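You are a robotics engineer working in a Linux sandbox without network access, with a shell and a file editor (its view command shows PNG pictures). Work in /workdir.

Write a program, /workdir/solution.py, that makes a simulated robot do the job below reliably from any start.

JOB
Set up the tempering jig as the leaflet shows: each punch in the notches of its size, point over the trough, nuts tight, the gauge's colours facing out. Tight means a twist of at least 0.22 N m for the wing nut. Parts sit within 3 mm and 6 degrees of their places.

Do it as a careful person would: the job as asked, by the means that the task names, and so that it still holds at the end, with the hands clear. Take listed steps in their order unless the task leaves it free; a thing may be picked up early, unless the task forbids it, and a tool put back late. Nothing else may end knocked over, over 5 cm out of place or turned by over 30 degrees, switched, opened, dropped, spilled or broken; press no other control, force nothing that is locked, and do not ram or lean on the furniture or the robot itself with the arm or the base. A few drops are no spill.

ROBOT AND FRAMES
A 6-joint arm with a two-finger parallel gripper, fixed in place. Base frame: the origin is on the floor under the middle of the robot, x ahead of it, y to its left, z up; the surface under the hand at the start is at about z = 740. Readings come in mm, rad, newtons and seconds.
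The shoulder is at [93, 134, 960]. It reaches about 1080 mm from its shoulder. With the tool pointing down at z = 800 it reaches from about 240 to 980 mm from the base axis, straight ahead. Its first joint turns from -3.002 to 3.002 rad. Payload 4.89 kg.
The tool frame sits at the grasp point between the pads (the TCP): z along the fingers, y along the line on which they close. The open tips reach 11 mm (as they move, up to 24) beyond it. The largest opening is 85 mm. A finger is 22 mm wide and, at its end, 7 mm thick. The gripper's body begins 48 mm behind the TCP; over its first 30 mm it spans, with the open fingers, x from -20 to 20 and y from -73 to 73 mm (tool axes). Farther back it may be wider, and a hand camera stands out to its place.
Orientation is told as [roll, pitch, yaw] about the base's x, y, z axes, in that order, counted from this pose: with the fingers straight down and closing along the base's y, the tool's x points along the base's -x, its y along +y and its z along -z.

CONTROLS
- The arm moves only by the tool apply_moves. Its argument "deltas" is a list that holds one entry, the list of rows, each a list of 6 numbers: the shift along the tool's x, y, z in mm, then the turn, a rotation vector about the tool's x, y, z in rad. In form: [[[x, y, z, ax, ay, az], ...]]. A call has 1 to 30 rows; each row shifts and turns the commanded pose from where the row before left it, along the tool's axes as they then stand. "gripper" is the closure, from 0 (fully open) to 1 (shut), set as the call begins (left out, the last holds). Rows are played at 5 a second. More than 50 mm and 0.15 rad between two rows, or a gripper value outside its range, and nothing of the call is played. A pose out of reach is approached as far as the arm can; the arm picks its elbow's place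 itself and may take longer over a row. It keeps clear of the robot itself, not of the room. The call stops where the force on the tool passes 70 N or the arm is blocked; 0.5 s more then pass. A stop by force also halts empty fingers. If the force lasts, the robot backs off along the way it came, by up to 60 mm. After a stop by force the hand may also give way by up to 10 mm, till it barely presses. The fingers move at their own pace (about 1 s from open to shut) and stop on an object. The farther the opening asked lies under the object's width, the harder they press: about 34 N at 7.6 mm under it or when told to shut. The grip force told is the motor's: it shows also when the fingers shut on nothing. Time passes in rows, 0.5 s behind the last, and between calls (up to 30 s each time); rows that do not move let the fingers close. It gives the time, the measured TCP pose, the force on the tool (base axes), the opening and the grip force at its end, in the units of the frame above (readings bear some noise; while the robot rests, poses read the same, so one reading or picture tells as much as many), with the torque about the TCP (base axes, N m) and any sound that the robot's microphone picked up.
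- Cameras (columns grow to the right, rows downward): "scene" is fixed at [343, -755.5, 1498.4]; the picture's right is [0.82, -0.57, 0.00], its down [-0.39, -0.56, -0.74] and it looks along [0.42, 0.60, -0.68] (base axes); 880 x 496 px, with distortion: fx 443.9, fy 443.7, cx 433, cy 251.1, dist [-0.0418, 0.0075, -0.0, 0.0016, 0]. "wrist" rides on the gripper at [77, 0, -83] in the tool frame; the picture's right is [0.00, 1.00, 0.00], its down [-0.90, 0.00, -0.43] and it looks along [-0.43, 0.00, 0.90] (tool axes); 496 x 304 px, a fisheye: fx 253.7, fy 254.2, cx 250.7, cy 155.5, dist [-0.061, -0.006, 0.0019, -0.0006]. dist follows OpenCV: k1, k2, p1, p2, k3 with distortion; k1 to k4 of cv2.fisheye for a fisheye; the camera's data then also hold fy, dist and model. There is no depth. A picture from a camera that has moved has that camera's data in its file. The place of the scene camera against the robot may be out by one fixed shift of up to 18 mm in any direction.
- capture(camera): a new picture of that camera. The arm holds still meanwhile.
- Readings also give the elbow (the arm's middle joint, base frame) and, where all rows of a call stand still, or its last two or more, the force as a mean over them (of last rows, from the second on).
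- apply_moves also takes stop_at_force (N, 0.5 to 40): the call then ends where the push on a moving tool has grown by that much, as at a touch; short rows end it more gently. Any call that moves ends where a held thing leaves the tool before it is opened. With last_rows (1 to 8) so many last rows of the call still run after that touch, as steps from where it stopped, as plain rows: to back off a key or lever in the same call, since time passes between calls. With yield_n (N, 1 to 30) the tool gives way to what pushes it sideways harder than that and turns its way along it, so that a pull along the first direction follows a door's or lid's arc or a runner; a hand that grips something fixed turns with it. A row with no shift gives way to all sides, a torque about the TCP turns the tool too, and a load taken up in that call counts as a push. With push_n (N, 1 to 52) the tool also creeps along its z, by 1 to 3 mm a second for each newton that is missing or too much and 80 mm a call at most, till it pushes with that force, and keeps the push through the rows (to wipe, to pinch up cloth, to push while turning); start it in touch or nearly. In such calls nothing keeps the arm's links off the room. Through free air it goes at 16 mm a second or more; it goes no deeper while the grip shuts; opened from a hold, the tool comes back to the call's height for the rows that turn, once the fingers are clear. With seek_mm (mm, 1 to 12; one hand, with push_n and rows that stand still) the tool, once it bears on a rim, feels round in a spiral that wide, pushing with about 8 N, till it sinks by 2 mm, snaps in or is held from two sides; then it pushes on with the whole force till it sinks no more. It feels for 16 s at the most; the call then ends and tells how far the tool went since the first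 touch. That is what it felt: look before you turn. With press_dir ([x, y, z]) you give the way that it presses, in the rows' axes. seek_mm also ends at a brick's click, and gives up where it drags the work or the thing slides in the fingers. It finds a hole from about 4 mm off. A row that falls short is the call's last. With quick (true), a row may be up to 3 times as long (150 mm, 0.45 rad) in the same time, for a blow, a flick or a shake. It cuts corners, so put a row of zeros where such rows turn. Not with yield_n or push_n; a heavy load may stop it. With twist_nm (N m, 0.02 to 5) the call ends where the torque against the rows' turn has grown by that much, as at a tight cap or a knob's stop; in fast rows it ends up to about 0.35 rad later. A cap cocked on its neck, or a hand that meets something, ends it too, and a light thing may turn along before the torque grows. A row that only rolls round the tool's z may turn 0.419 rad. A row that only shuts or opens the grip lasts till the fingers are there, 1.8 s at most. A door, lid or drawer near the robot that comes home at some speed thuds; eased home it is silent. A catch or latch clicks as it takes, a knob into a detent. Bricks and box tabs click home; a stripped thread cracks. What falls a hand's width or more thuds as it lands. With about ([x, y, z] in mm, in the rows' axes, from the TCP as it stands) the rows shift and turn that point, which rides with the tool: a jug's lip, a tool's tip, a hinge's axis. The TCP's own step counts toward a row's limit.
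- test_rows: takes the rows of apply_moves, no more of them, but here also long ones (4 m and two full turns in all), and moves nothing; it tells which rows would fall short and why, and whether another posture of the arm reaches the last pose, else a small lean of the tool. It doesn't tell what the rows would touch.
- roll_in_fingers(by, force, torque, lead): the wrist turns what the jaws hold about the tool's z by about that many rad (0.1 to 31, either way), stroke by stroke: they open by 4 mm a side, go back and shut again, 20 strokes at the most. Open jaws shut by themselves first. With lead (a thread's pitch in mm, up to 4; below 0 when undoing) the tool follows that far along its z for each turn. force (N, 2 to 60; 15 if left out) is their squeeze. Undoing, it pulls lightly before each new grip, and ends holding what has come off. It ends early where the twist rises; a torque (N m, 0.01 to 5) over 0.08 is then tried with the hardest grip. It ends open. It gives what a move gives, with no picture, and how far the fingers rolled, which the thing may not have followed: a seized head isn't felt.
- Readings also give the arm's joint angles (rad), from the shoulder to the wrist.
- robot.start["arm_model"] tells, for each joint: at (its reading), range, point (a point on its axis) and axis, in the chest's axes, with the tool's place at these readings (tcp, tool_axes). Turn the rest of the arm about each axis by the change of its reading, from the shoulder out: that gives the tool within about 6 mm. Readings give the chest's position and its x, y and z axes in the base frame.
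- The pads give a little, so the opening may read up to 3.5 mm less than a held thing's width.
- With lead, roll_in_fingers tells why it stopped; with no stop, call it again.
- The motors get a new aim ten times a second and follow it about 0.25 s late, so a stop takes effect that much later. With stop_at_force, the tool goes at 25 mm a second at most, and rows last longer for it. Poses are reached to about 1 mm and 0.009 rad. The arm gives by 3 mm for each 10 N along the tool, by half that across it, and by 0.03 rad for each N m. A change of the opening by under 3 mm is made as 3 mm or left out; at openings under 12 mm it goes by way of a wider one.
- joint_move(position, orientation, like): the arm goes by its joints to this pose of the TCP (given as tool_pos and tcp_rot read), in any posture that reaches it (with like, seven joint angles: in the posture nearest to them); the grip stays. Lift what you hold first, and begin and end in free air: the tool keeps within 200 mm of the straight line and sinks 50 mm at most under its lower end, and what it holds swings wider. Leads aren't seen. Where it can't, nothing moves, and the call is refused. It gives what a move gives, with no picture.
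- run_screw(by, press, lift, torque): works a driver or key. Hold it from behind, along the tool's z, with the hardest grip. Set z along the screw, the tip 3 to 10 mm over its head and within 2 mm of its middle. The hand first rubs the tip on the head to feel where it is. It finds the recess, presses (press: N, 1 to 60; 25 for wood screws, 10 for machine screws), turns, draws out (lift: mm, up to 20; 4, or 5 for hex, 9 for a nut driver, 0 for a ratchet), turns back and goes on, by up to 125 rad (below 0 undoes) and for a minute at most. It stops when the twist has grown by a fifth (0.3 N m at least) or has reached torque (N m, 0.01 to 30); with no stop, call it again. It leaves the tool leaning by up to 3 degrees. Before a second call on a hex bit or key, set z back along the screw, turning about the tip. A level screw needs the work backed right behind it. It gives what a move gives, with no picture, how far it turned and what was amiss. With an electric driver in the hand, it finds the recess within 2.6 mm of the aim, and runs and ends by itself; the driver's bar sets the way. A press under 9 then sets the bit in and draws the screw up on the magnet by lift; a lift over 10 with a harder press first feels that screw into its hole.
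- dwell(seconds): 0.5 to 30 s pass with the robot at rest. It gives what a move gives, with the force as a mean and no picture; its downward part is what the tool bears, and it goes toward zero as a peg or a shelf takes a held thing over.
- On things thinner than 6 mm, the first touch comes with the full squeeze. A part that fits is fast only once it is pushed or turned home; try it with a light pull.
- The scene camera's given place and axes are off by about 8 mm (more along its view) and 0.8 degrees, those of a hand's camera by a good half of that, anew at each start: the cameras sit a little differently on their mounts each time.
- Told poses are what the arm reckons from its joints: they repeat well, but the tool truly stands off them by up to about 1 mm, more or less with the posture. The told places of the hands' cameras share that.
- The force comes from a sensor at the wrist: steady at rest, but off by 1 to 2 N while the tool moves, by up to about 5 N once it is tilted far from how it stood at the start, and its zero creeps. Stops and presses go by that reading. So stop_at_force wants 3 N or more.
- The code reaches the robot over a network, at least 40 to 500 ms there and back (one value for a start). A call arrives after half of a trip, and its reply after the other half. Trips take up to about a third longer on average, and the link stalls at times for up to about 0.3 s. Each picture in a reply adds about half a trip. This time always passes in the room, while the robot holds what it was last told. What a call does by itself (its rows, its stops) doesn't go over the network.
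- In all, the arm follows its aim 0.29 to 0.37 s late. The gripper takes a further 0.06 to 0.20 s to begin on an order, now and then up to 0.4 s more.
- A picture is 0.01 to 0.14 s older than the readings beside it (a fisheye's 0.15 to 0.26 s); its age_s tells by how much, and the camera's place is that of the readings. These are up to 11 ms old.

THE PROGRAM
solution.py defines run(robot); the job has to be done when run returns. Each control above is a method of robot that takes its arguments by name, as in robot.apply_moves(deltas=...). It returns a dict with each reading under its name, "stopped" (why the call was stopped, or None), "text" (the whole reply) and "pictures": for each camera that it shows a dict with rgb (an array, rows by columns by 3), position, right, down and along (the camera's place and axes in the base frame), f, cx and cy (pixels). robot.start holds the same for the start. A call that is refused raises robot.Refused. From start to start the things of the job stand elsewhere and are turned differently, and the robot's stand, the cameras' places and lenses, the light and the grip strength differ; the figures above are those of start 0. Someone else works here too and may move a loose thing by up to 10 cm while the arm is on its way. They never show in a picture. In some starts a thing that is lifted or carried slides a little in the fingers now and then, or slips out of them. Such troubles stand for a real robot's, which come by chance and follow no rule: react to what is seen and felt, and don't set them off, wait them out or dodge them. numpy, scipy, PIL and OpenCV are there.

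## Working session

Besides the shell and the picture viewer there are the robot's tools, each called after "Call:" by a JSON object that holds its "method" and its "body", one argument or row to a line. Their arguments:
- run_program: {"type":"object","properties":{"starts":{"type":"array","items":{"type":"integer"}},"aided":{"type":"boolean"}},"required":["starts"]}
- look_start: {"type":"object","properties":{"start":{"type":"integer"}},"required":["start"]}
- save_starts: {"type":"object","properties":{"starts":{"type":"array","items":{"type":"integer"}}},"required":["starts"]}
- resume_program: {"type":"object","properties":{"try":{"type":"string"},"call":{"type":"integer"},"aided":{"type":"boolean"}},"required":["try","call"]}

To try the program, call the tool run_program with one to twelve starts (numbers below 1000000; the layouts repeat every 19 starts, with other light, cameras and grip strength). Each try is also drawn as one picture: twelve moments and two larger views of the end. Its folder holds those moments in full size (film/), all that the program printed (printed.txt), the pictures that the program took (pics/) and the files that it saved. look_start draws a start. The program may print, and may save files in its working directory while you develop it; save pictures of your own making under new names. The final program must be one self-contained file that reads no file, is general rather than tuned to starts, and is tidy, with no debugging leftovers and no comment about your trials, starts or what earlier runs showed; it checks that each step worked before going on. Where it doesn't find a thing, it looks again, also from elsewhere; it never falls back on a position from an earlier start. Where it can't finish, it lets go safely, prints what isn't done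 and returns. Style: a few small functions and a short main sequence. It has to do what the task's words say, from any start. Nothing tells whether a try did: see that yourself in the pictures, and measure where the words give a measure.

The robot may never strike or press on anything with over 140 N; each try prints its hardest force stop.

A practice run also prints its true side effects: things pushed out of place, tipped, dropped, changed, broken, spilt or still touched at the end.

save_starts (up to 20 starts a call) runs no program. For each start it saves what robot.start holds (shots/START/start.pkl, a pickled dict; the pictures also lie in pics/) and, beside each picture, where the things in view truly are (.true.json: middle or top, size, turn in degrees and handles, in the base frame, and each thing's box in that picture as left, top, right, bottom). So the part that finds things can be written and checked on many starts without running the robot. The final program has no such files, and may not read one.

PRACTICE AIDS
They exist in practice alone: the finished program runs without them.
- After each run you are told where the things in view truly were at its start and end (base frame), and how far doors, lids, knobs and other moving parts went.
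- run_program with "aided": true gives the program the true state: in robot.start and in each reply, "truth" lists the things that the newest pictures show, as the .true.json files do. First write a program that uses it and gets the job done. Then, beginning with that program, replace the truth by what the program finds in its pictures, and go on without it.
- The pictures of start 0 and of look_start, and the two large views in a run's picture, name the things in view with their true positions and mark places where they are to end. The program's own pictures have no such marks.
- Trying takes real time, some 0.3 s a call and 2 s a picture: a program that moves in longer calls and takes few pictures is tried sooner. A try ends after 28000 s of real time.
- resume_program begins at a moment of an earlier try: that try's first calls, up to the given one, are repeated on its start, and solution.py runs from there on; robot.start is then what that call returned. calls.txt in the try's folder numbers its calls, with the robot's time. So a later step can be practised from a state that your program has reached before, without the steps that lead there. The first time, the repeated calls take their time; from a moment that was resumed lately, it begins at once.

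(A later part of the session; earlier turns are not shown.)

```bash
cd /workdir; cat src/d_parts.py src/e_camera.py
```

```text
# ---------------------------------------------------------------- the jig and its parts
# The jig's origin lies on the table under the plate's middle, x towards its back wall.

TABLE, PLATE = 740.0, 10.0
STUD_X, STUD_Y, STUD_TOP, PIN_X, PIN_Y, PIN_TOP, POST_TOP = 30.0, 135.0, 89.0, 71.8, 131.0, 75.0, 54.3
TROUGH_X, STEEL_X, COPPER_X, GAUGE_X, WALL_X = -42.0, 13.0, 57.0, -87.0, 87.8
COMB_TOP, PUNCH_TOP, BAR_LEVEL = 45.0, 53.0, 53.7
PUNCHES = {'small punch': (16, 120, 95), 'medium punch': (19, 125, 57), 'large punch': (22, 130, 19)}


def jig_shape():
    solids = [box(span(99.2), span(149.3), (0, PLATE)), box((WALL_X, WALL_X + 3.9), span(114.2), (PLATE, 50.3))]
    pockets = ((TROUGH_X, 28.0, 110.8, 12.0, 15.3, 3.2), (STEEL_X, 5.9, 115.3, 11.5, 26.0, 4.0),
               (COPPER_X, 10.4, 115.3, 11.5, 34.1, 4.1), (GAUGE_X, 6.7, 60.6, 7.9, 19.4, 3.6))
    for side in (-1, 1):
        for x, half, end, leg, top, wall in pockets:
            solids.append(box(span(half + wall, x), (side * end, side * (end + wall)), (PLATE, top)))
            solids += [box((x + s * half, x + s * (half + wall)), (side * (end - leg), side * end), (PLATE, top))
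                       for s in (-1, 1)]
        solids += [lathe([(3.9, PLATE), (3.9, STUD_TOP - 1.2), (2.9, STUD_TOP + 0.3)], 14, STUD_X, side * STUD_Y),
                   lathe([(7.7, PLATE), (7.7, POST_TOP)], 14, PIN_X, side * PIN_Y),
                   lathe([(3.4, POST_TOP), (3.4, PIN_TOP - 4), (1.9, PIN_TOP)], 12, PIN_X, side * PIN_Y)]
    return Shape(solids, step=4)


def comb_shape(width, height):
    notches = sorted((side * place, size) for size, _, place in PUNCHES.values() for side in (-1, 1))
    solids, start = [], [(-115, height), (-115, 0)]
    for place, size in notches:
        left, right = span(size / 2 + 0.85, place)
        solids.append(prism(start + [(left, 0), (left, height - 4.3), (left - 1.6, height)], width / 2))
        solids.append(box((left, right), span(width / 2), (0, height - size + PUNCH_TOP - COMB_TOP)))
        start = [(right + 1.6, height), (right, height - 4.3), (right, 0)]
    return Shape(solids + [prism(start + [(115, 0), (115, height)], width / 2)], step=3.5)


def punch_shape(size, length):
    """The origin is the middle of the axis, and the point lies towards x."""
    radius, end, neck = size / 2, length / 2, 0.26 * length
    shank = lathe([(0.7 * radius, -end), (1.082 * radius, 11 - end), (1.082 * radius, neck - 8.7), (radius, neck)], 8)
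    point = lathe([(0.98 * radius, neck), (0.69 * radius, (neck + end) / 2), (0.5, end)], 10)
    return Shape([shank[..., [2, 0, 1]], point[..., [2, 0, 1]]], [(shank[-1][:, [2, 0, 1]], X)], 3)


def trough_shape():
    walls = [box(span(110), span(1.5, side * 25.5), (0, 16.5)) for side in (-1, 1)]
    ends = [box(span(1.5, side * 108.5), span(24), (0, 16.5)) for side in (-1, 1)]
    return Shape(walls + ends + [box(span(107), span(24), (0, 2))], step=4)


def tube_shape(radius, height):
    return Shape([lathe([(radius, 0), (radius, height)], 24)], [(ring(4.0, height, 12), Z), (ring(4.0, 0, 12), -Z)], 2)


def bar_shape():
    return Shape([box(span(150), span(11), (0, 7)), box(span(24.3), span(5.3), (7, 21))],
                 [(ring(4.6, 7, 12, side * STUD_Y), Z) for side in (-1, 1)], 3.5)


def cover_shape():
    holes = [(ring(3.85, 12, 12, side * PIN_Y), Z) for side in (-1, 1)] + [(ring(3.1, 32, 12), Z)]
    return Shape([box(span(145), span(20), (0, 12)), lathe([(9.7, 12), (9.7, 32)])], holes, 3.5)


def nut_shape():
    """The bore lies along z and the wings along x."""
    wing = np.array([(7, 1.8), (11.5, 4), (19.3, 14.5), (19.3, 22), (13, 22), (7, 12.8)])
    return Shape([lathe([(8.5, 0), (8.5, 12.5)], 16)] + [prism(wing * (side, 1), 1.75) for side in (-1, 1)],
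                 [(ring(4.1, 12.5, 12), Z), (ring(4.1, 0, 12), -Z)], 1.5)


def thermometer_shape():
    """The origin is the middle of the dial's face, and the stem lies towards z."""
    return Shape([lathe([(22, 0), (22, 10.8), (8, 13.5)], 28), lathe([(6.5, 13), (6.5, 17.8)], 12),
                  lathe([(2.75, 17.8), (2.75, 54.3), (1.0, 58)], 10)], step=2)


def leaflet_shape():
    sheet = prism([(-85, 0), (44, 264), (46, 263), (-82.7, 0)], 210)
    return Shape([solid[..., [1, 0, 2]] for solid in (sheet, box((-82, 85), span(210), (0, 2)))], step=8)


GREY, RED, YELLOW, PALE = range(4)
UPRIGHT, LEANING, ON_SIDE, STEM_DOWN, UPSIDE_DOWN = (angle * X for angle in (0, 0.85, PI / 2, 2.0, PI))
ON_END = PI / 2 * Y


@dataclass(eq=False)
class Kind:
    """A sort of thing. A rest is a usual way to lie on the table: a turn, how many yaws look alike (0 for all), and
    the height at which its outline shows best. Tumbles are the turns that a fall may add to these. Stops are groups
    of turns in which it can be set down; from a tilted one it drops upright."""
    name: str
    count: int
    shape: Shape
    tint: int
    rests: list
    tumbles: tuple = ()
    stops: tuple = ((UPRIGHT,),)

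    @property
    def family(self):
        """Punches are counted together, since their sizes are told apart only from near."""
        return 'punch' if self.name in PUNCHES else self.name

    @property
    def stage(self):
        """Fixtures are sought first, then the parts from long to small."""
        return 0 if self in FIXTURES else 1 + (self.shape.radius < 100) + (self.shape.radius < 40)

    @property
    def ways_to_lie(self):
        return self.stops + tuple(zip(self.tumbles))

    def resting(self, tip, x, y, yaw, table):
        pose = turn(yaw * Z) @ turn(tip)
        return shift(x, y, table - apply(pose, self.shape.corners)[:, 2].min()) @ pose


JIG = Kind('jig', 1, jig_shape(), GREY, [(UPRIGHT, 1, 8)])
LEAFLET = Kind('leaflet', 1, leaflet_shape(), GREY, [(UPRIGHT, 1, 8)])
RACK = Kind('rack', 1, Shape([box(span(128.5), span(40.4), (0, 39))], step=4), PALE, [(UPRIGHT, 2, 40)])
PICKETS = Kind('pickets', 1, Shape([box(span(110), span(14), (39, 212))], step=6), GREY, [])
BLOCK = Kind('block', 1, Shape([box(span(30.2), span(30.2), (0, 45.4))]), PALE, [(UPRIGHT, 4, 40)])
FIXTURES = [LEAFLET, RACK, BLOCK]
KINDS = {kind.name: kind for kind in (
    Kind('trough', 1, trough_shape(), GREY, [(UPRIGHT, 2, 8)]),
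    Kind('cover', 1, cover_shape(), PALE, [(UPRIGHT, 2, 8)]),
    Kind('bar', 1, bar_shape(), RED, [(UPRIGHT, 2, 8)], (ON_SIDE,), ((UPRIGHT,), (0.72 * X, -0.72 * X))),
    Kind('copper comb', 1, comb_shape(20, 19), RED, [(UPRIGHT, 2, 8)], (ON_SIDE,)),
    Kind('brick', 1, Shape([box(span(115), span(10), (0, 16))], step=3.5), GREY, [(UPRIGHT, 2, 8)], (ON_SIDE,),
         ((UPRIGHT,), (0.72 * X, -0.72 * X))),
    Kind('steel comb', 1, comb_shape(11, 35), GREY, [(UPRIGHT, 2, 24)], (ON_SIDE,)),
    Kind('gauge', 1, Shape([box(span(60), span(6), (0, 27.5))]), GREY, [(UPRIGHT, 2, 24)], (ON_SIDE,),
         ((UPRIGHT,), (ON_END, -ON_END))),
    *(Kind(name, 6, punch_shape(size, length), GREY, [(UPRIGHT, 1, 8)]) for name, (size, length, _) in PUNCHES.items()),
    Kind('thermometer', 1, thermometer_shape(), GREY,
         [(UPRIGHT, 0, 8), (LEANING, 1, 24), (ON_SIDE, 1, 24), (STEM_DOWN, 1, 24)], (),
         ((UPRIGHT,), (ON_SIDE,), (STEM_DOWN,))),
    Kind('nut', 2, nut_shape(), GREY, [(UPRIGHT, 2, 8), (ON_SIDE, 1, 8)], (),
         ((-0.35 * X, 0.35 * X, -0.5 * X, 0.5 * X), (ON_SIDE,))),
    Kind('sleeve', 2, tube_shape(9, 43), GREY, [(UPRIGHT, 0, 40)], (ON_SIDE,)),
    Kind('collar', 2, tube_shape(11.5, 9), YELLOW, [(UPRIGHT, 0, 8)], (ON_SIDE,)))}
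NUT, GAUGE, THERMOMETER = KINDS['nut'], KINDS['gauge'], KINDS['thermometer']


@dataclass(eq=False)
class Thing:
    kind: Kind
    pose: np.ndarray
    merit: float = 0.0
    placed: bool = False

    @property
    def model(self):
        return self.kind.shape, self.pose

    @property
    def middle(self):
        return apply(self.pose, self.kind.shape.middle)


# ---------------------------------------------------------------- camera and edge fitting

ON_TABLE = (8, 8, 0.05, 1e-4, 1e-4, 0.3)
COARSE = (7, 5, 3, 2, 2)
FINE = (4, 3, 2, 2, 2)


@dataclass
class Camera:
    """What is learnt about the wrist camera: a correction of its told place, and the colour it gives the table."""
    mount: np.ndarray = field(default_factory=lambda: np.zeros(6))
    wood: np.ndarray = None


class Picture:
    """A wrist camera picture, with a mask of the pixels that may be used."""

    def __init__(self, shot, tool, opening, camera):
        left, _, right = np.linalg.svd(np.array([shot['right'], shot['down'], shot['along']], float).T)
        self.told = frame(left @ right, shot['position'])
        self.tool, self.opening, self.camera = tool, opening, camera
        self.scale, self.centre = np.array([shot['f'], shot['fy']]), np.array([shot['cx'], shot['cy']])
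        self.lens = np.r_[shot['dist'][::-1], 1]
        self.rgb = shot['rgb']
        self.tones = cv2.GaussianBlur(np.sqrt(self.rgb.astype(np.float32) / 255), (0, 0), 0.6)
        self.usable = self.clear_of_hand()
        self.cache = {}

    @property
    def pose(self):
        return self.told @ nudge(self.camera.mount)

    def project(self, points):
        pose = self.pose
        local = (points - pose[:3, 3]) @ pose[:3, :3]
        off = np.hypot(local[..., 0], local[..., 1])
        angle = np.minimum(np.arctan2(off, local[..., 2]), 1.5)
        stretch = angle * np.polyval(self.lens, angle ** 2) / np.maximum(off, 1e-9)
        return local[..., :2] * stretch[..., None] * self.scale + self.centre

    def clear_of_hand(self):
        usable = np.zeros(self.rgb.shape[:2], np.uint8)
        cv2.circle(usable, tuple(int(c) for c in self.centre), int(0.95 * self.scale[0]), 1, -1)
        usable[:3] = usable[-16:] = usable[:, :3] = usable[:, -3:] = 0
        middles, halves = hand_boxes(self.opening)
        for corners in box_corners(middles[4:], halves[4:] + 1.0):
            outline = cv2.convexHull(self.project(apply(self.tool, corners)).astype(np.int32))
            cv2.fillConvexPoly(usable, outline, 0)
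        return usable

    def silhouette(self, shape, pose):
        mask = np.zeros_like(self.usable)
        for solid in shape.solids:
            edges = [np.linspace(solid, np.roll(solid, 1, axis), 2 + int(shape.radius / 40)) for axis in (0, 1)]
            pixels = self.project(apply(pose, np.reshape(edges, (-1, 3))))
            cv2.fillConvexPoly(mask, cv2.convexHull(np.round(pixels).astype(np.int32)), 1)
        return mask

    def without(self, things):
        """The same picture with the things masked out."""
        rest = copy.copy(self)
        for thing in things:
            if self.shows(self.project(apply(thing.pose, thing.kind.shape.points[::9]))).any():
                rest.usable = rest.usable & ~cv2.dilate(self.silhouette(*thing.model), np.ones((3, 3)))
        return rest

    def sample(self, image, pixels, blend=cv2.INTER_LINEAR):
        pixels = np.atleast_3d(pixels.T).T.astype(np.float32) if pixels.ndim == 2 else pixels.astype(np.float32)
        return cv2.remap(image, pixels[..., 0], pixels[..., 1], blend)

    def shows(self, pixels):
        u, v = np.moveaxis(np.round(pixels).astype(int), -1, 0)
        return self.usable[np.clip(v, 0, self.usable.shape[0] - 1), np.clip(u, 0, self.usable.shape[1] - 1)] > 0


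def unhidden(points, eye, others):
    """Which points no other (shape, pose) hides from the eye."""
    free, sight = np.ones(len(points), bool), unit(points - eye)
    for shape, pose in others:
        offset = apply(pose, shape.middle) - eye
        near = free & (offset @ offset - (sight @ offset) ** 2 < shape.radius ** 2)
        if near.any():
            back = inverse(pose)
            free[near] = ~shape.hides(apply(back, points[near]), apply(back, eye))
    return free


def visible_edges(picture, shape, pose, others):
    """Indices of a shape's edge points that the picture shows, and which of them are on outlines."""
    eye = picture.pose[:3, 3]
    index, outline = shape.facing(apply(inverse(pose), eye))
    points = apply(pose, shape.points[index])
    keep = picture.shows(picture.project(points))
    keep[keep] = unhidden(points[keep], eye, [(shape, pose), *others])
    return index[keep], outline[keep]


def common_slide(slopes, across, slide):
    """The offsets across the edges that belong to the one shift in the picture with most edge strength."""
    offsets = grid((span(slide), span(slide)), 1.0).reshape(-1, 2) @ across[::2].T
    columns = np.clip(np.round(2 * offsets).astype(int) + slopes.shape[1] // 2, 0, slopes.shape[1] - 1)
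    best = slopes[::2][np.arange(offsets.shape[1]), columns].sum(1).argmax()
    return across @ grid((span(slide), span(slide)), 1.0).reshape(-1, 2)[best]


def match_edges(picture, shape, pose, index, reach, slide=0):
    """Seeks a picture edge across each model edge, within reach of a common slide (both in pixels). Gives the points,
    their pixels per mm, offsets and strengths."""
    points, tangents = apply(pose, shape.points[index]), shape.tangents[index] @ pose[:3, :3].T
    sideways = unit(np.cross(points - picture.pose[:3, 3], tangents))
    pixels, ahead, aside = picture.project(np.stack([points, points + 0.5 * tangents, points + sideways]))
    along = unit(ahead - pixels)
    across = along @ np.array([[0.0, 1.0], [-1.0, 0.0]])
    steps = np.arange(-reach - slide - 1, reach + slide + 1.01, 0.5)
    scan = pixels[:, None] + steps[:, None] * across[:, None]
    profile = sum(picture.sample(picture.tones, scan + k * along[:, None], cv2.INTER_CUBIC) for k in (-1.2, 0, 1.2)) / 3
    slope = np.linalg.norm(profile[:, 2:] - profile[:, :-2], axis=2)
    merit = np.sqrt(np.minimum(slope[:, 1:-1], 0.08)) * picture.shows(scan[:, 2:-2])
    expected = common_slide(merit, across, slide)[:, None] if slide else 0
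    merit *= (slope[:, 1:-1] >= slope[:, 2:]) & (slope[:, 1:-1] > slope[:, :-2]) & (abs(steps[2:-2] - expected) < reach)
    best, rows = (merit * np.exp(-2 * ((steps[2:-2] - expected) / reach) ** 2)).argmax(1), np.arange(len(points))
    before, top, after = slope[rows, best], slope[rows, best + 1], slope[rows, best + 2]
    offsets = steps[best + 2] + 0.25 * np.clip((before - after) / np.minimum(before - 2 * top + after, -1e-6), -2, 2)
    strength = np.clip((top - 0.012) / 0.03, 0, 1) * (merit.max(1) > 0)
    return points, sideways * ((aside - pixels) * across).sum(1, keepdims=True), offsets, strength


def motion_rows(points, gains, pose):
    """How far edge points move in the picture for a shift and a turn in the axes of a pose."""
    return np.c_[gains @ pose[:3, :3], np.cross(points - pose[:3, 3], gains) @ pose[:3, :3]]


def robust_step(rows, offsets, strength, reach, spread, moved):
    """A least squares step that discounts stray matches and keeps the whole change within the prior spread."""
    step, prior = np.zeros(len(spread)), 1 / np.square(spread)
    for _ in range(6):
        weights = strength / (1 + (4 * (rows @ step - offsets) / reach) ** 2) / reach ** 2
        step = np.linalg.solve(rows.T @ (rows * weights[:, None]) + np.diag(prior),
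                               rows.T @ (weights * offsets) - prior * moved)
    return step


def fit(shape, pose, pictures, spread=ON_TABLE, reaches=FINE, others=(), axes=None):
    """Moves a shape onto its edges in the pictures. Gives its pose and the share of its outline that is there."""
    axes = np.eye(3) if axes is None else axes
    moved = np.zeros(6)
    for count, reach in enumerate(reaches):
        if count % 2 == 0:
            seen = [(picture, *visible_edges(picture, shape, pose, others)) for picture in pictures]
            seen = [view for view in seen if len(view[1])]
        if sum(len(index) for _, index, _ in seen) < 10:
            return pose, 0.0
        matches = [match_edges(picture, shape, pose, index, reach) for picture, index, _ in seen]
        points, gains, offsets, strength = map(np.concatenate, zip(*matches))
        pivot = frame(axes, apply(pose, shape.middle))
        rows = motion_rows(points, gains, pivot)
        step = robust_step(rows, offsets, strength, reach, spread, moved)
        moved = moved + step
        pose = pivot @ nudge(step) @ inverse(pivot) @ pose
    sway = (np.linalg.solve(rows.T @ rows + np.diag(1 / np.square(spread)), rows.T).T * rows).sum(1)
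    weights = np.where(np.concatenate([outline for _, _, outline in seen]), 1.0, 0.3) * (sway + sway.mean())
    return pose, np.average(strength * np.exp(-(rows @ step - offsets) ** 2), weights=weights)


def calibrate(shape, pose, pictures, others=()):
    """Fits the camera's mount along with a fixed shape seen from all round. Gives the shape's pose."""
    mount, moved = pictures[0].camera.mount, np.zeros(12)
    spread = np.array([8, 8, 8, 0.015, 0.015, 0.015, 10, 10, 2, 0.002, 0.002, 0.05])
    for reach, slide in ((3, 18), (3, 10), (3, 6), (3, 0), (3, 0), (2, 0), (2, 0)):
        blocks = []
        for picture in pictures:
            index, _ = visible_edges(picture, shape, pose, others)
            points, gains, offsets, strength = match_edges(picture, shape, pose, index, reach, slide)
            blocks.append((np.c_[-motion_rows(points, gains, picture.pose), motion_rows(points, gains, pose)],
                           offsets, strength))
        step = robust_step(*map(np.concatenate, zip(*blocks)), reach + slide / 2, spread, moved)
        moved += step
        mount += step[:6]
        pose = pose @ nudge(step[6:])
    return pose


def contours(tones):
    """Per pixel, the steepest change in any colour, as a vector that is about one long on the crest of an edge."""
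    slopes = np.stack([cv2.Sobel(tones, -1, *order) / 4 for order in ((1, 0), (0, 1))], -1)
    steepest = np.take_along_axis(slopes, np.linalg.norm(slopes, axis=3).argmax(2)[..., None, None], 2)[:, :, 0]
    return steepest / (ndimage.maximum_filter(np.linalg.norm(steepest, axis=2), 5)[..., None] + 0.03)


def track_slide(shape, held, before, after):
    """Compares two pictures of a held shape. Gives the motion along the pads that lays the first one's contours onto
    the second one's, as a pose in tool axes, and how much better that matches than no motion."""
    first, second = contours(before.tones), contours(after.tones) * after.usable[..., None]
    edges = apply(held, shape.points[visible_edges(before, shape, before.tool @ held, ())[0]])
    inside = cv2.dilate(before.silhouette(shape, before.tool @ held), np.ones((3, 3))) & before.usable & after.usable
    pixels = np.argwhere(inside & (np.linalg.norm(first, axis=2) > 0.45))[:, ::-1]
    if len(pixels) < 30 or len(edges) < 10:
        return np.eye(4), 0.0
    marks = first[pixels[:, 1], pixels[:, 0]]
    chosen = np.concatenate([np.flatnonzero(group)[::1 + group.sum() // 200]
                             for group in (abs(unit(marks)[:, 1]) > 0.5, abs(unit(marks)[:, 1]) <= 0.5)])
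    pixels, marks = pixels[chosen], marks[chosen]
    points = edges[cKDTree(before.project(apply(before.tool, edges))).query(pixels)[1]]
    pivot = shift(z=tip_length(before.opening) - 5)

    def motion(slide):
        return pivot @ nudge(np.array([slide[0], 0, slide[1], 0, slide[2], 0])) @ inverse(pivot)

    def match(slides):
        places = before.project(np.array([apply(before.tool @ motion(slide), points) for slide in slides]))
        found = after.sample(second, pixels + places - before.project(apply(before.tool, points)))
        return np.mean((found * marks).sum(2) ** 2, 1) - 2e-5 * np.square(slides / (1, 1, 0.02)).sum(1)

    steps = np.array([1.0, 1.5, 1.5 / max(shape.radius, 30)])
    slides = np.mgrid[-10:11, -2:8, -7:8].reshape(3, -1).T * steps
    for _ in range(3):
        steps /= 2
        slides = slides[np.argsort(-match(slides))[:12], None] + np.mgrid[-1:2, -1:2, -1:2].reshape(3, -1).T * steps
        slides = slides.reshape(-1, 3)
    scores = match(slides)
    return motion(slides[scores.argmax()]), scores.max() / match(np.zeros((1, 3)))[0]
```

```bash
cd /workdir; cat src/f_finding.py src/f_strays.py
```

```text
# ---------------------------------------------------------------- finding things

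AREA, CELL = ((180, 1140), (-900, 640)), 2.0
WOBBLES = {NUT: (8, 8, 0.3, 0.3, 0.03, 0.3), THERMOMETER: (8, 8, 3, 0.15, 0.15, 0.3)}


def ramp(values, low, high):
    return np.clip((values - low) / (high - low), 0, 1)


def colours(picture):
    """Per pixel, lightness, warmth and greenness on a log scale."""
    red, green, blue = cv2.split(np.log(cv2.GaussianBlur(picture.rgb.astype(np.float32), (0, 0), 0.8) + 6))
    return np.dstack([(red + green + blue) / 3, red - blue, green - (red + blue) / 2])


def commonest_wood(pictures):
    pixels = np.concatenate([colours(picture)[::4, ::4][picture.usable[::4, ::4] > 0] for picture in pictures])
    pixels = pixels[pixels[:, 0] > np.median(pixels[:, 0]) - 0.3]
    return np.median(pixels[pixels[:, 1] > np.percentile(pixels[:, 1], 75) - 0.12], 0)


def tints(picture):
    """Per pixel, how much it is grey, red, yellow or pale wood, judged against the table round it."""
    if 'tints' not in picture.cache:
        colour, wood, usable = colours(picture), picture.camera.wood, picture.clear_of_hand()[::4, ::4]
        small = cv2.GaussianBlur(colour, (0, 0), 1.2)[::4, ::4]
        weight = usable * np.exp(-np.square((small - wood) / (0.9, 0.12, 0.05)).sum(2))
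        for _ in range(4):
            total = cv2.GaussianBlur(np.dstack([small, 1 + 0 * weight]) * weight[..., None], (0, 0), 8)
            local = (total[..., :3] + 1e-3 * wood) / (total[..., 3:] + 1e-3)
            local = np.clip(local, wood - (2, 0.07, 0.03), wood + (2, 0.1, 0.03))
            change = small - local
            change[..., 0] = np.maximum(change[..., 0], -0.3 * change[..., 0])
            weight = usable * np.exp(-np.square(change / (0.2, 0.12, 0.04)).sum(2))
        light, warm, leaf = cv2.split(colour - cv2.resize(local, colour.shape[1::-1]).astype(np.float32))
        grey = ramp(-warm, 0.1, 0.25)
        picture.cache['tints'] = np.dstack([
            grey, ramp(warm, 0.1, 0.3) * ramp(-leaf, 0.01, 0.06),
            np.maximum(ramp(leaf, 0.04, 0.1), ramp(light, 0.25, 0.5) * grey),
            ramp(light, 0.12, 0.3) * ramp(leaf, -0.06, -0.03)]).astype(np.float32)
    return picture.cache['tints']


def tint_map(pictures, area, height):
    """The pictures' tints laid onto a level plane and blended; near views count most."""
    places = grid(area, CELL)
    points = np.dstack([places, np.full(places.shape[:2], height)])
    total, weights = 0, 1e-4
    for picture in pictures:
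        pixels = picture.project(points)
        weight = picture.shows(pixels) * (200 / np.linalg.norm(points - picture.pose[:3, 3], axis=2)) ** 6
        total, weights = total + picture.sample(tints(picture), pixels) * weight[..., None], weights + weight
    return (total / weights[..., None]).astype(np.float32)


class Table:
    """The table's height, and its outline round the largest stretch of bare wood."""

    def __init__(self, pictures, height):
        self.height = height
        labels, _ = ndimage.label(ndimage.binary_opening(tint_map(pictures, AREA, height)[..., GREY] < 0.25, iterations=4))
        self.outline = ConvexHull(grid(AREA, CELL)[labels == 1 + np.bincount(labels.ravel())[1:].argmax()]).equations

    def narrow(self, centre, radius):
        """Leaves only the part of the table round a centre."""
        outward = ring(1, 0, 16)[:, :2]
        self.outline = np.r_[self.outline, np.c_[outward, -radius - outward @ centre[:2]]]

    def bears(self, points, margin=0.0):
        return (points[..., :2] @ self.outline[:, :2].T + self.outline[:, 2]).max(-1) < -margin


def footprint(kind, pose):
    """A filter that answers to the kind's footprint with bare table round it."""
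    solids = [apply(pose, solid.reshape(-1, 3))[:, :2] / CELL for solid in kind.shape.solids]
    half = np.ceil(np.max([abs(solid).max(0) for solid in solids], 0)).astype(int) + 6
    inside = np.zeros(4 * (2 * half + 1), np.uint8)
    for solid in solids:
        cv2.fillConvexPoly(inside, cv2.convexHull(np.round(4 * (solid + half) + 1.5).astype(np.int32)[:, ::-1]), 1)
    apart = cv2.distanceTransform(1 - inside, cv2.DIST_L2, 3) * CELL / 4
    border = (apart > 2) & (apart < 10)
    weights = (inside / inside.sum() - 0.8 * border / border.sum()).astype(np.float32)
    return cv2.resize(weights, None, fx=0.25, fy=0.25, interpolation=cv2.INTER_AREA) * 16


def guesses(kind, maps, area, table):
    """Poses at which the kind's footprint matches the tint maps best."""
    found, on_table = [], table.bears(grid(area, CELL), 10)
    for rest, alike, level in kind.rests:
        tint = maps[level][..., kind.tint] * (on_table | (kind in FIXTURES))
        count = int(np.clip(PI * kind.shape.radius / 3, 24, 120) / alike) if alike else 1
        yaws = np.arange(count) * 2 * PI / max(alike, 1) / count
        best, index = np.full(tint.shape, -1.0, np.float32), np.zeros(tint.shape, np.uint8)
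        for number, yaw in enumerate(yaws):
            match = cv2.filter2D(tint, -1, footprint(kind, kind.resting(rest, 0, 0, yaw, 0)))
            index[match > best] = number
            best = np.maximum(best, match)
        peaks = np.argwhere((best == ndimage.maximum_filter(best, 9)) & (best > 0.2) & on_table)
        turns = 1 if alike != 1 else 12 if kind.name == 'thermometer' else 2
        for i, j in sorted(peaks, key=lambda peak: -best[tuple(peak)])[:8 if turns > 2 else 20]:
            found += [kind.resting(rest, area[0][0] + i * CELL, area[1][0] + j * CELL,
                                   yaws[index[i, j]] + 2 * PI * k / turns, table.height) for k in range(turns)]
    return found


def nearest_views(pictures, kind, pose, count=4):
    """The pictures that show a thing best."""
    points = apply(pose, kind.shape.points[::7])
    worth = [np.mean(picture.shows(picture.project(points)) / np.linalg.norm(points - picture.pose[:3, 3], axis=1) ** 2)
             for picture in pictures]
    return [pictures[i] for i in np.argsort(worth)[::-1][:count] if worth[i] > 0.3 * max(worth)]


def tint_contrast(kind, pose, pictures):
    """How much more the kind's tint shows on a thing than just outside it."""
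    inner, outer = [], []
    for picture in pictures:
        mask, tint = picture.silhouette(kind.shape, pose), tints(picture)[..., kind.tint]
        border = cv2.dilate(mask, np.ones((9, 9))) - cv2.dilate(mask, np.ones((3, 3)))
        inner.append(tint[mask & picture.usable > 0])
        outer.append(tint[border & picture.usable > 0])
    inner, outer = np.concatenate(inner), np.concatenate(outer)
    return inner.mean() - 0.7 * outer.mean() if len(inner) and len(outer) else 0.0


def level_axes(pose):
    """Level axes with x towards where the pose's z axis leans."""
    return turn(heading(pose[:3, 2]) * Z)[:3, :3]


def judge(kind, pose, pictures, floor, reaches=COARSE):
    """Fits a kind to the pictures from a first guess and rates the result."""
    views = nearest_views(pictures, kind, pose)
    points = apply(pose, kind.shape.points[::7])
    if sum(view.shows(view.project(points)).mean() for view in views) < 0.3 * min(len(pictures), 3):
        return Thing(kind, pose)
    spread = WOBBLES.get(kind, ON_TABLE) if len(views) > 1 else ON_TABLE
    pose, support = fit(kind.shape, pose, views, spread, reaches, (), level_axes(pose))
    afloat = apply(pose, kind.shape.corners)[:, 2].min() - floor
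    return Thing(kind, pose, support * np.sqrt(max(tint_contrast(kind, pose, views), 0)) * np.exp(-(afloat / 7) ** 2))


def polish(thing, pictures, floor):
    """Fits again from guesses shifted along the thing, for as long as that helps."""
    while True:
        best = max((judge(thing.kind, thing.pose @ shift(share * thing.kind.shape.radius), pictures, floor)
                    for share in (-0.15, -0.07, 0, 0.07, 0.15)), key=lambda other: other.merit)
        if best.merit < thing.merit + 0.02:
            return thing
        thing = best


def overlaps(first, second, depth=-1.5):
    if np.linalg.norm(first.middle - second.middle) > first.kind.shape.radius + second.kind.shape.radius:
        return False
    for a, b in ((first, second), (second, first)):
        points = np.r_[a.kind.shape.points[::3], [a.kind.shape.middle]]
        if np.mean(b.kind.shape.depth(apply(inverse(b.pose) @ a.pose, points)) > depth) > 0.12:
            return True
    return False


def find(wanted, pictures, area, table, known, least=0.25):
    """Finds up to the wanted number of each kind in an area of the table, apart from the things that are known."""
    found = []
    for stage in sorted({kind.stage for kind in wanted}):
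        kinds, tried = [kind for kind in wanted if kind.stage == stage], []
        views = [picture.without(known + found) for picture in pictures]
        maps = {level: tint_map(views, area, table.height + level) for level in {r[2] for k in kinds for r in k.rests}}
        for kind in kinds:
            first = sorted((judge(kind, pose, views, table.height) for pose in guesses(kind, maps, area, table)),
                           key=lambda thing: -thing.merit)
            tried += [polish(thing, views, table.height) for thing in first[:4]] + first[4:]
        for thing in sorted(tried, key=lambda thing: -thing.merit):
            room = wanted[thing.kind] > sum(other.kind.family == thing.kind.family for other in found)
            if thing.merit > least and room and not any(overlaps(thing, other) for other in known + found):
                found += [thing] + [Thing(PICKETS, thing.pose, 1.0)] * (thing.kind is RACK)
    return found


def leftovers(pictures, table, known):
    """Places on the table where something shows that is none of the known things, the most marked first."""
    places = grid(AREA, CELL)
    tint = tint_map([picture.without(known) for picture in pictures], AREA, table.height + 10).max(2)
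    marked = ndimage.gaussian_filter(tint * table.bears(places, 20), 5)
    peaks = (marked == ndimage.maximum_filter(marked, 41)) & (marked > 0.2)
    return [np.r_[place, table.height + 10] for place in places[peaks][np.argsort(-marked[peaks])]]


def warming(pose, side, pictures):
    """How much warmer the colours on one long face of the gauge are towards its x axis than away from it."""
    points, changes = apply(pose, np.insert(grid((span(50), (8, 21)), 2.0), 1, 6 * side, 2)), [0.0]
    for picture in pictures:
        pixels = picture.project(points)
        if side * unit(picture.pose[:3, 3] - pose[:3, 3]) @ pose[:3, 1] > 0.3 and picture.shows(pixels).mean() > 0.7:
            cold, warm = np.array_split(picture.sample(colours(picture), pixels)[picture.shows(pixels).all(1), :, 1], 2)
            changes.append(warm.mean() - cold.mean() if warm.size else 0.0)
    return max(changes, key=abs)


def find_jig(pictures):
    """Finds the jig before the camera's mount is known, and corrects the mount roughly."""
    mount, tried = pictures[0].camera.mount, []
    for pose in guesses(JIG, {8: tint_map(pictures, AREA, TABLE + 8)}, AREA, Table(pictures, TABLE))[:6]:
        views = nearest_views(pictures, JIG, pose, 8)
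        mount[:] = 0
        pose = calibrate(JIG.shape, pose, views)
        tried.append((judge(JIG, pose, views, pose[2, 3], FINE), mount.copy()))
    if not tried or max(jig.merit for jig, _ in tried) < 0.25:
        raise Trouble('the jig is not in sight')
    jig, mount[:] = max(tried, key=lambda attempt: attempt[0].merit)
    return jig


# ---------------------------------------------------------------- finding a fallen part, wherever it lies

DIRECTIONS = np.arange(8) * PI / 8
SLOPES = np.array([slope * way for slope in (0, 0.08, 0.17, 0.27, 0.4, 0.6) for way in (X, -X, Y, -Y)])[3:]
ASTRAY = (6, 6, 6, 0.15, 0.15, 0.15)


class Ground:
    """The lie of the land round a place: the height of the known things, and per picture the edges that are none of
    theirs, laid onto the table and sorted by direction."""

    def __init__(self, centre, pictures, known, table):
        self.places = grid((span(400), span(400)), CELL) + centre[:2]
        self.pictures, self.table = pictures, table
        self.known = [thing for thing in known if np.linalg.norm(thing.middle - centre) < 300 + thing.kind.shape.radius]
        self.models = [thing.model for thing in self.known if thing.kind is not PICKETS]
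        self.heights = np.full(self.places.shape[:2], table.height, np.float32)
        solids = [apply(thing.pose, solid.reshape(-1, 3)) for thing in self.known for solid in thing.kind.shape.solids]
        for solid in sorted(solids, key=lambda solid: solid[:, 2].max()):
            cv2.fillConvexPoly(self.heights, cv2.convexHull(np.int32(self.cells(solid)[::-1]).T), solid[:, 2].max())
        self.strays = [self.stray_edges(picture) for picture in pictures]

    def cells(self, points):
        cells = ((points[..., :2] - self.places[0, 0]) / CELL + 0.5).astype(int)
        return tuple(np.moveaxis(np.clip(cells, 0, len(self.places) - 1), -1, 0))

    def behind(self, points, picture):
        """The places on the table that points hide in a picture."""
        eye = picture.pose[:3, 3]
        return eye + (points - eye) * (eye[2] - self.table.height) / np.maximum(eye[2] - points[..., 2:], 1)

    def stray_edges(self, picture):
        pixels = picture.project(np.dstack([self.places, np.full(self.heights.shape, self.table.height)]))
        slopes = contours(picture.sample(picture.tones, pixels)) * picture.shows(pixels)[..., None]
        aligned = unit(slopes) @ np.array([np.cos(DIRECTIONS), -np.sin(DIRECTIONS)])
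        edges = np.linalg.norm(slopes, axis=2, keepdims=True) * aligned ** 12
        explained = np.zeros_like(edges)
        for shape, pose in self.models:
            index, _ = visible_edges(picture, shape, pose, [model for model in self.models if model[1] is not pose])
            places, ahead = (self.behind(apply(pose, shape.points[index] + step * shape.tangents[index]), picture)
                             for step in (0, 1))
            explained[(*self.cells(places), direction_bins(ahead - places))] = 1
        near = ndimage.maximum_filter(edges * (1 - ndimage.maximum_filter(explained, 3, mode='wrap')), (3, 3, 1))
        return np.float32(near - 0.7 * ndimage.uniform_filter(near, (15, 15, 1)))

    def evidence(self, points, tangents):
        """How well stray edges show along points in space; edges of a rare direction count more."""
        bins = direction_bins(tangents)
        weights = np.bincount(bins)[bins] ** -0.5
        found = sum(strays[(*self.cells(self.behind(points, picture)), bins)]
                    for strays, picture in zip(self.strays, self.pictures))
        return found @ weights / weights.sum() / len(self.pictures)

    def settle(self, spots, underside):
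        """The height and slope at which an underside comes to rest over each spot."""
        needed = self.heights[self.cells(spots[:, None] + underside)] - underside[:, 2]
        heights = np.stack([(needed - underside @ slope).max(1) for slope in SLOPES], 1)
        best = (heights + 3 * np.linalg.norm(SLOPES, axis=1)).argmin(1)
        return heights[np.arange(len(spots)), best], SLOPES[best]


def direction_bins(tangents):
    return np.round(np.arctan2(tangents[:, 1], tangents[:, 0]) / DIRECTIONS[1]).astype(int) % len(DIRECTIONS)


def top_edges(shape, pose):
    """Some points on the level edges of a shape that show from above, and their tangents."""
    eye = apply(inverse(pose), apply(pose, shape.middle) + 400 * Z)
    index = shape.facing(eye)[0]
    index = index[~shape.hides(shape.points[index], eye) & (abs(shape.tangents[index] @ pose[2, :3]) < 0.7)]
    bins = direction_bins(shape.tangents[index] @ pose[:3, :3].T)
    index = np.concatenate([index[bins == k][::1 + (bins == k).sum() // 24] for k in set(bins)])
    return apply(pose, shape.points[index]), shape.tangents[index] @ pose[:3, :3].T


def landings(kind, tip, alike, area, ground):
    """The poses, resting on whatever is there, at which the kind's edges match the stray edges best."""
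    rest = kind.resting(tip, 0, 0, 0, 0)
    rest = shift(*-apply(rest, kind.shape.middle)[:2]) @ rest
    (points, tangents), cloud = top_edges(kind.shape, rest), apply(rest, kind.shape.cloud)
    underside = cloud[cloud[:, 2] < 3]
    underside = underside[::1 + len(underside) // 50] * np.r_[np.maximum(0.2, 1 - 4 / abs(cloud).max(0)[:2]), 1]
    squares = grid(area, 3.5)
    spots, tried = np.insert(squares.reshape(-1, 2), 2, 0, 1), []
    for yaw in np.arange(0, 2 * PI / alike, np.clip(4 / kind.shape.radius, 0.04, 0.26)) if alike else [0]:
        spin = turn(yaw * Z)
        heights, slopes = ground.settle(spots, apply(spin, underside))
        rise = heights[:, None] + slopes @ apply(spin, points).T
        scores = ground.evidence(spots[:, None] + apply(spin, points) + rise[..., None] * Z, apply(spin, tangents))
        scores *= heights < ground.table.height + 100
        peaks = np.flatnonzero(scores == ndimage.maximum_filter(scores.reshape(squares.shape[:2]), 5).ravel())
        tried += [(scores[i], shift(*spots[i, :2], heights[i]) @ turn(swing(Z, unit(Z - slopes[i]))) @ spin @ rest)
                  for i in peaks[np.argsort(-scores[peaks])[:3]]]
    poses = []
    for _, pose in sorted(tried, key=lambda attempt: -attempt[0]):
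        if len(poses) < 16 and all(displacement(kind, pose, other) > 6 + 0.1 * kind.shape.radius for other in poses):
            poses.append(pose)
    return poses


def judge_fallen(guess, ground, free=False):
    """Fits a guess, keeping it level where it lies on the bare table unless it is free, and rates the result."""
    kind, floor, cloud = guess.kind, ground.table.height, apply(guess.pose, guess.kind.shape.cloud)
    level = abs(cloud[:, 2].min() - floor) < 1 and ground.heights[ground.cells(cloud)].max() < floor + 1
    spread = WOBBLES.get(kind, ON_TABLE) if level and not free else ASTRAY
    pose, support = fit(*guess.model, ground.pictures, spread, COARSE, ground.models, level_axes(guess.pose))
    thing, cloud = Thing(kind, pose), apply(pose, kind.shape.cloud)
    tint = np.concatenate([tints(picture)[picture.silhouette(*thing.model) & picture.usable > 0, kind.tint]
                           for picture in ground.pictures])
    afloat = max((cloud[:, 2] - ground.heights[ground.cells(cloud)]).min(), floor - cloud[:, 2].min(), 0)
    novelty = ground.evidence(*top_edges(*thing.model))
    thing.parts = support, tint.mean() if len(tint) else 0, afloat, novelty
    if len(tint) and not any(overlaps(thing, other, 1.5) for other in ground.known):
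        thing.merit = support * np.sqrt(tint.mean() * ramp(novelty, 0, 0.25)) * np.exp(-(afloat / 7) ** 2)
    return thing


def jostle(thing, ground):
    """Fits again from guesses scattered round a doubtful fit, for as long as that helps."""
    shape, chance, failures = thing.kind.shape, np.random.default_rng(0), 0
    roll = 0 if thing.kind.name in PUNCHES else 0.25
    while failures < (30 if thing.merit < 0.6 else 6):
        change = chance.normal(0, (0.05 * shape.radius, 4, 4, roll, 5 / shape.radius, 2 / shape.radius))
        pose = thing.pose @ shift(*shape.middle) @ nudge(change) @ shift(*-shape.middle)
        other = judge_fallen(Thing(thing.kind, pose), ground, free=True)
        thing, failures = (other, 0) if other.merit > 1.06 * thing.merit else (thing, failures + 1)
    return thing


def find_fallen(kinds, guesses, area, ground):
    """The best match for one of the kinds, in any of its rests and tumbles or near one of the given things."""
    guesses = guesses + [Thing(kind, pose) for kind in kinds
                         for tip, alike, *_ in kind.rests + [(tip, 1) for tip in kind.tumbles]
                         for pose in landings(kind, tip, alike, area, ground)]
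    tried, rivals = sorted((judge_fallen(guess, ground) for guess in guesses), key=lambda thing: -thing.merit), []
    for thing in tried:
        new = all(thing.kind is not other.kind or displacement(thing.kind, thing.pose, other.pose) > 8 for other in rivals)
        if new and len(rivals) < 3 and thing.merit >= tried[0].merit ** 2 * 1.4 or not rivals:
            rivals.append(thing)
    return max((jostle(thing, ground) for thing in rivals), key=lambda thing: thing.merit)
```

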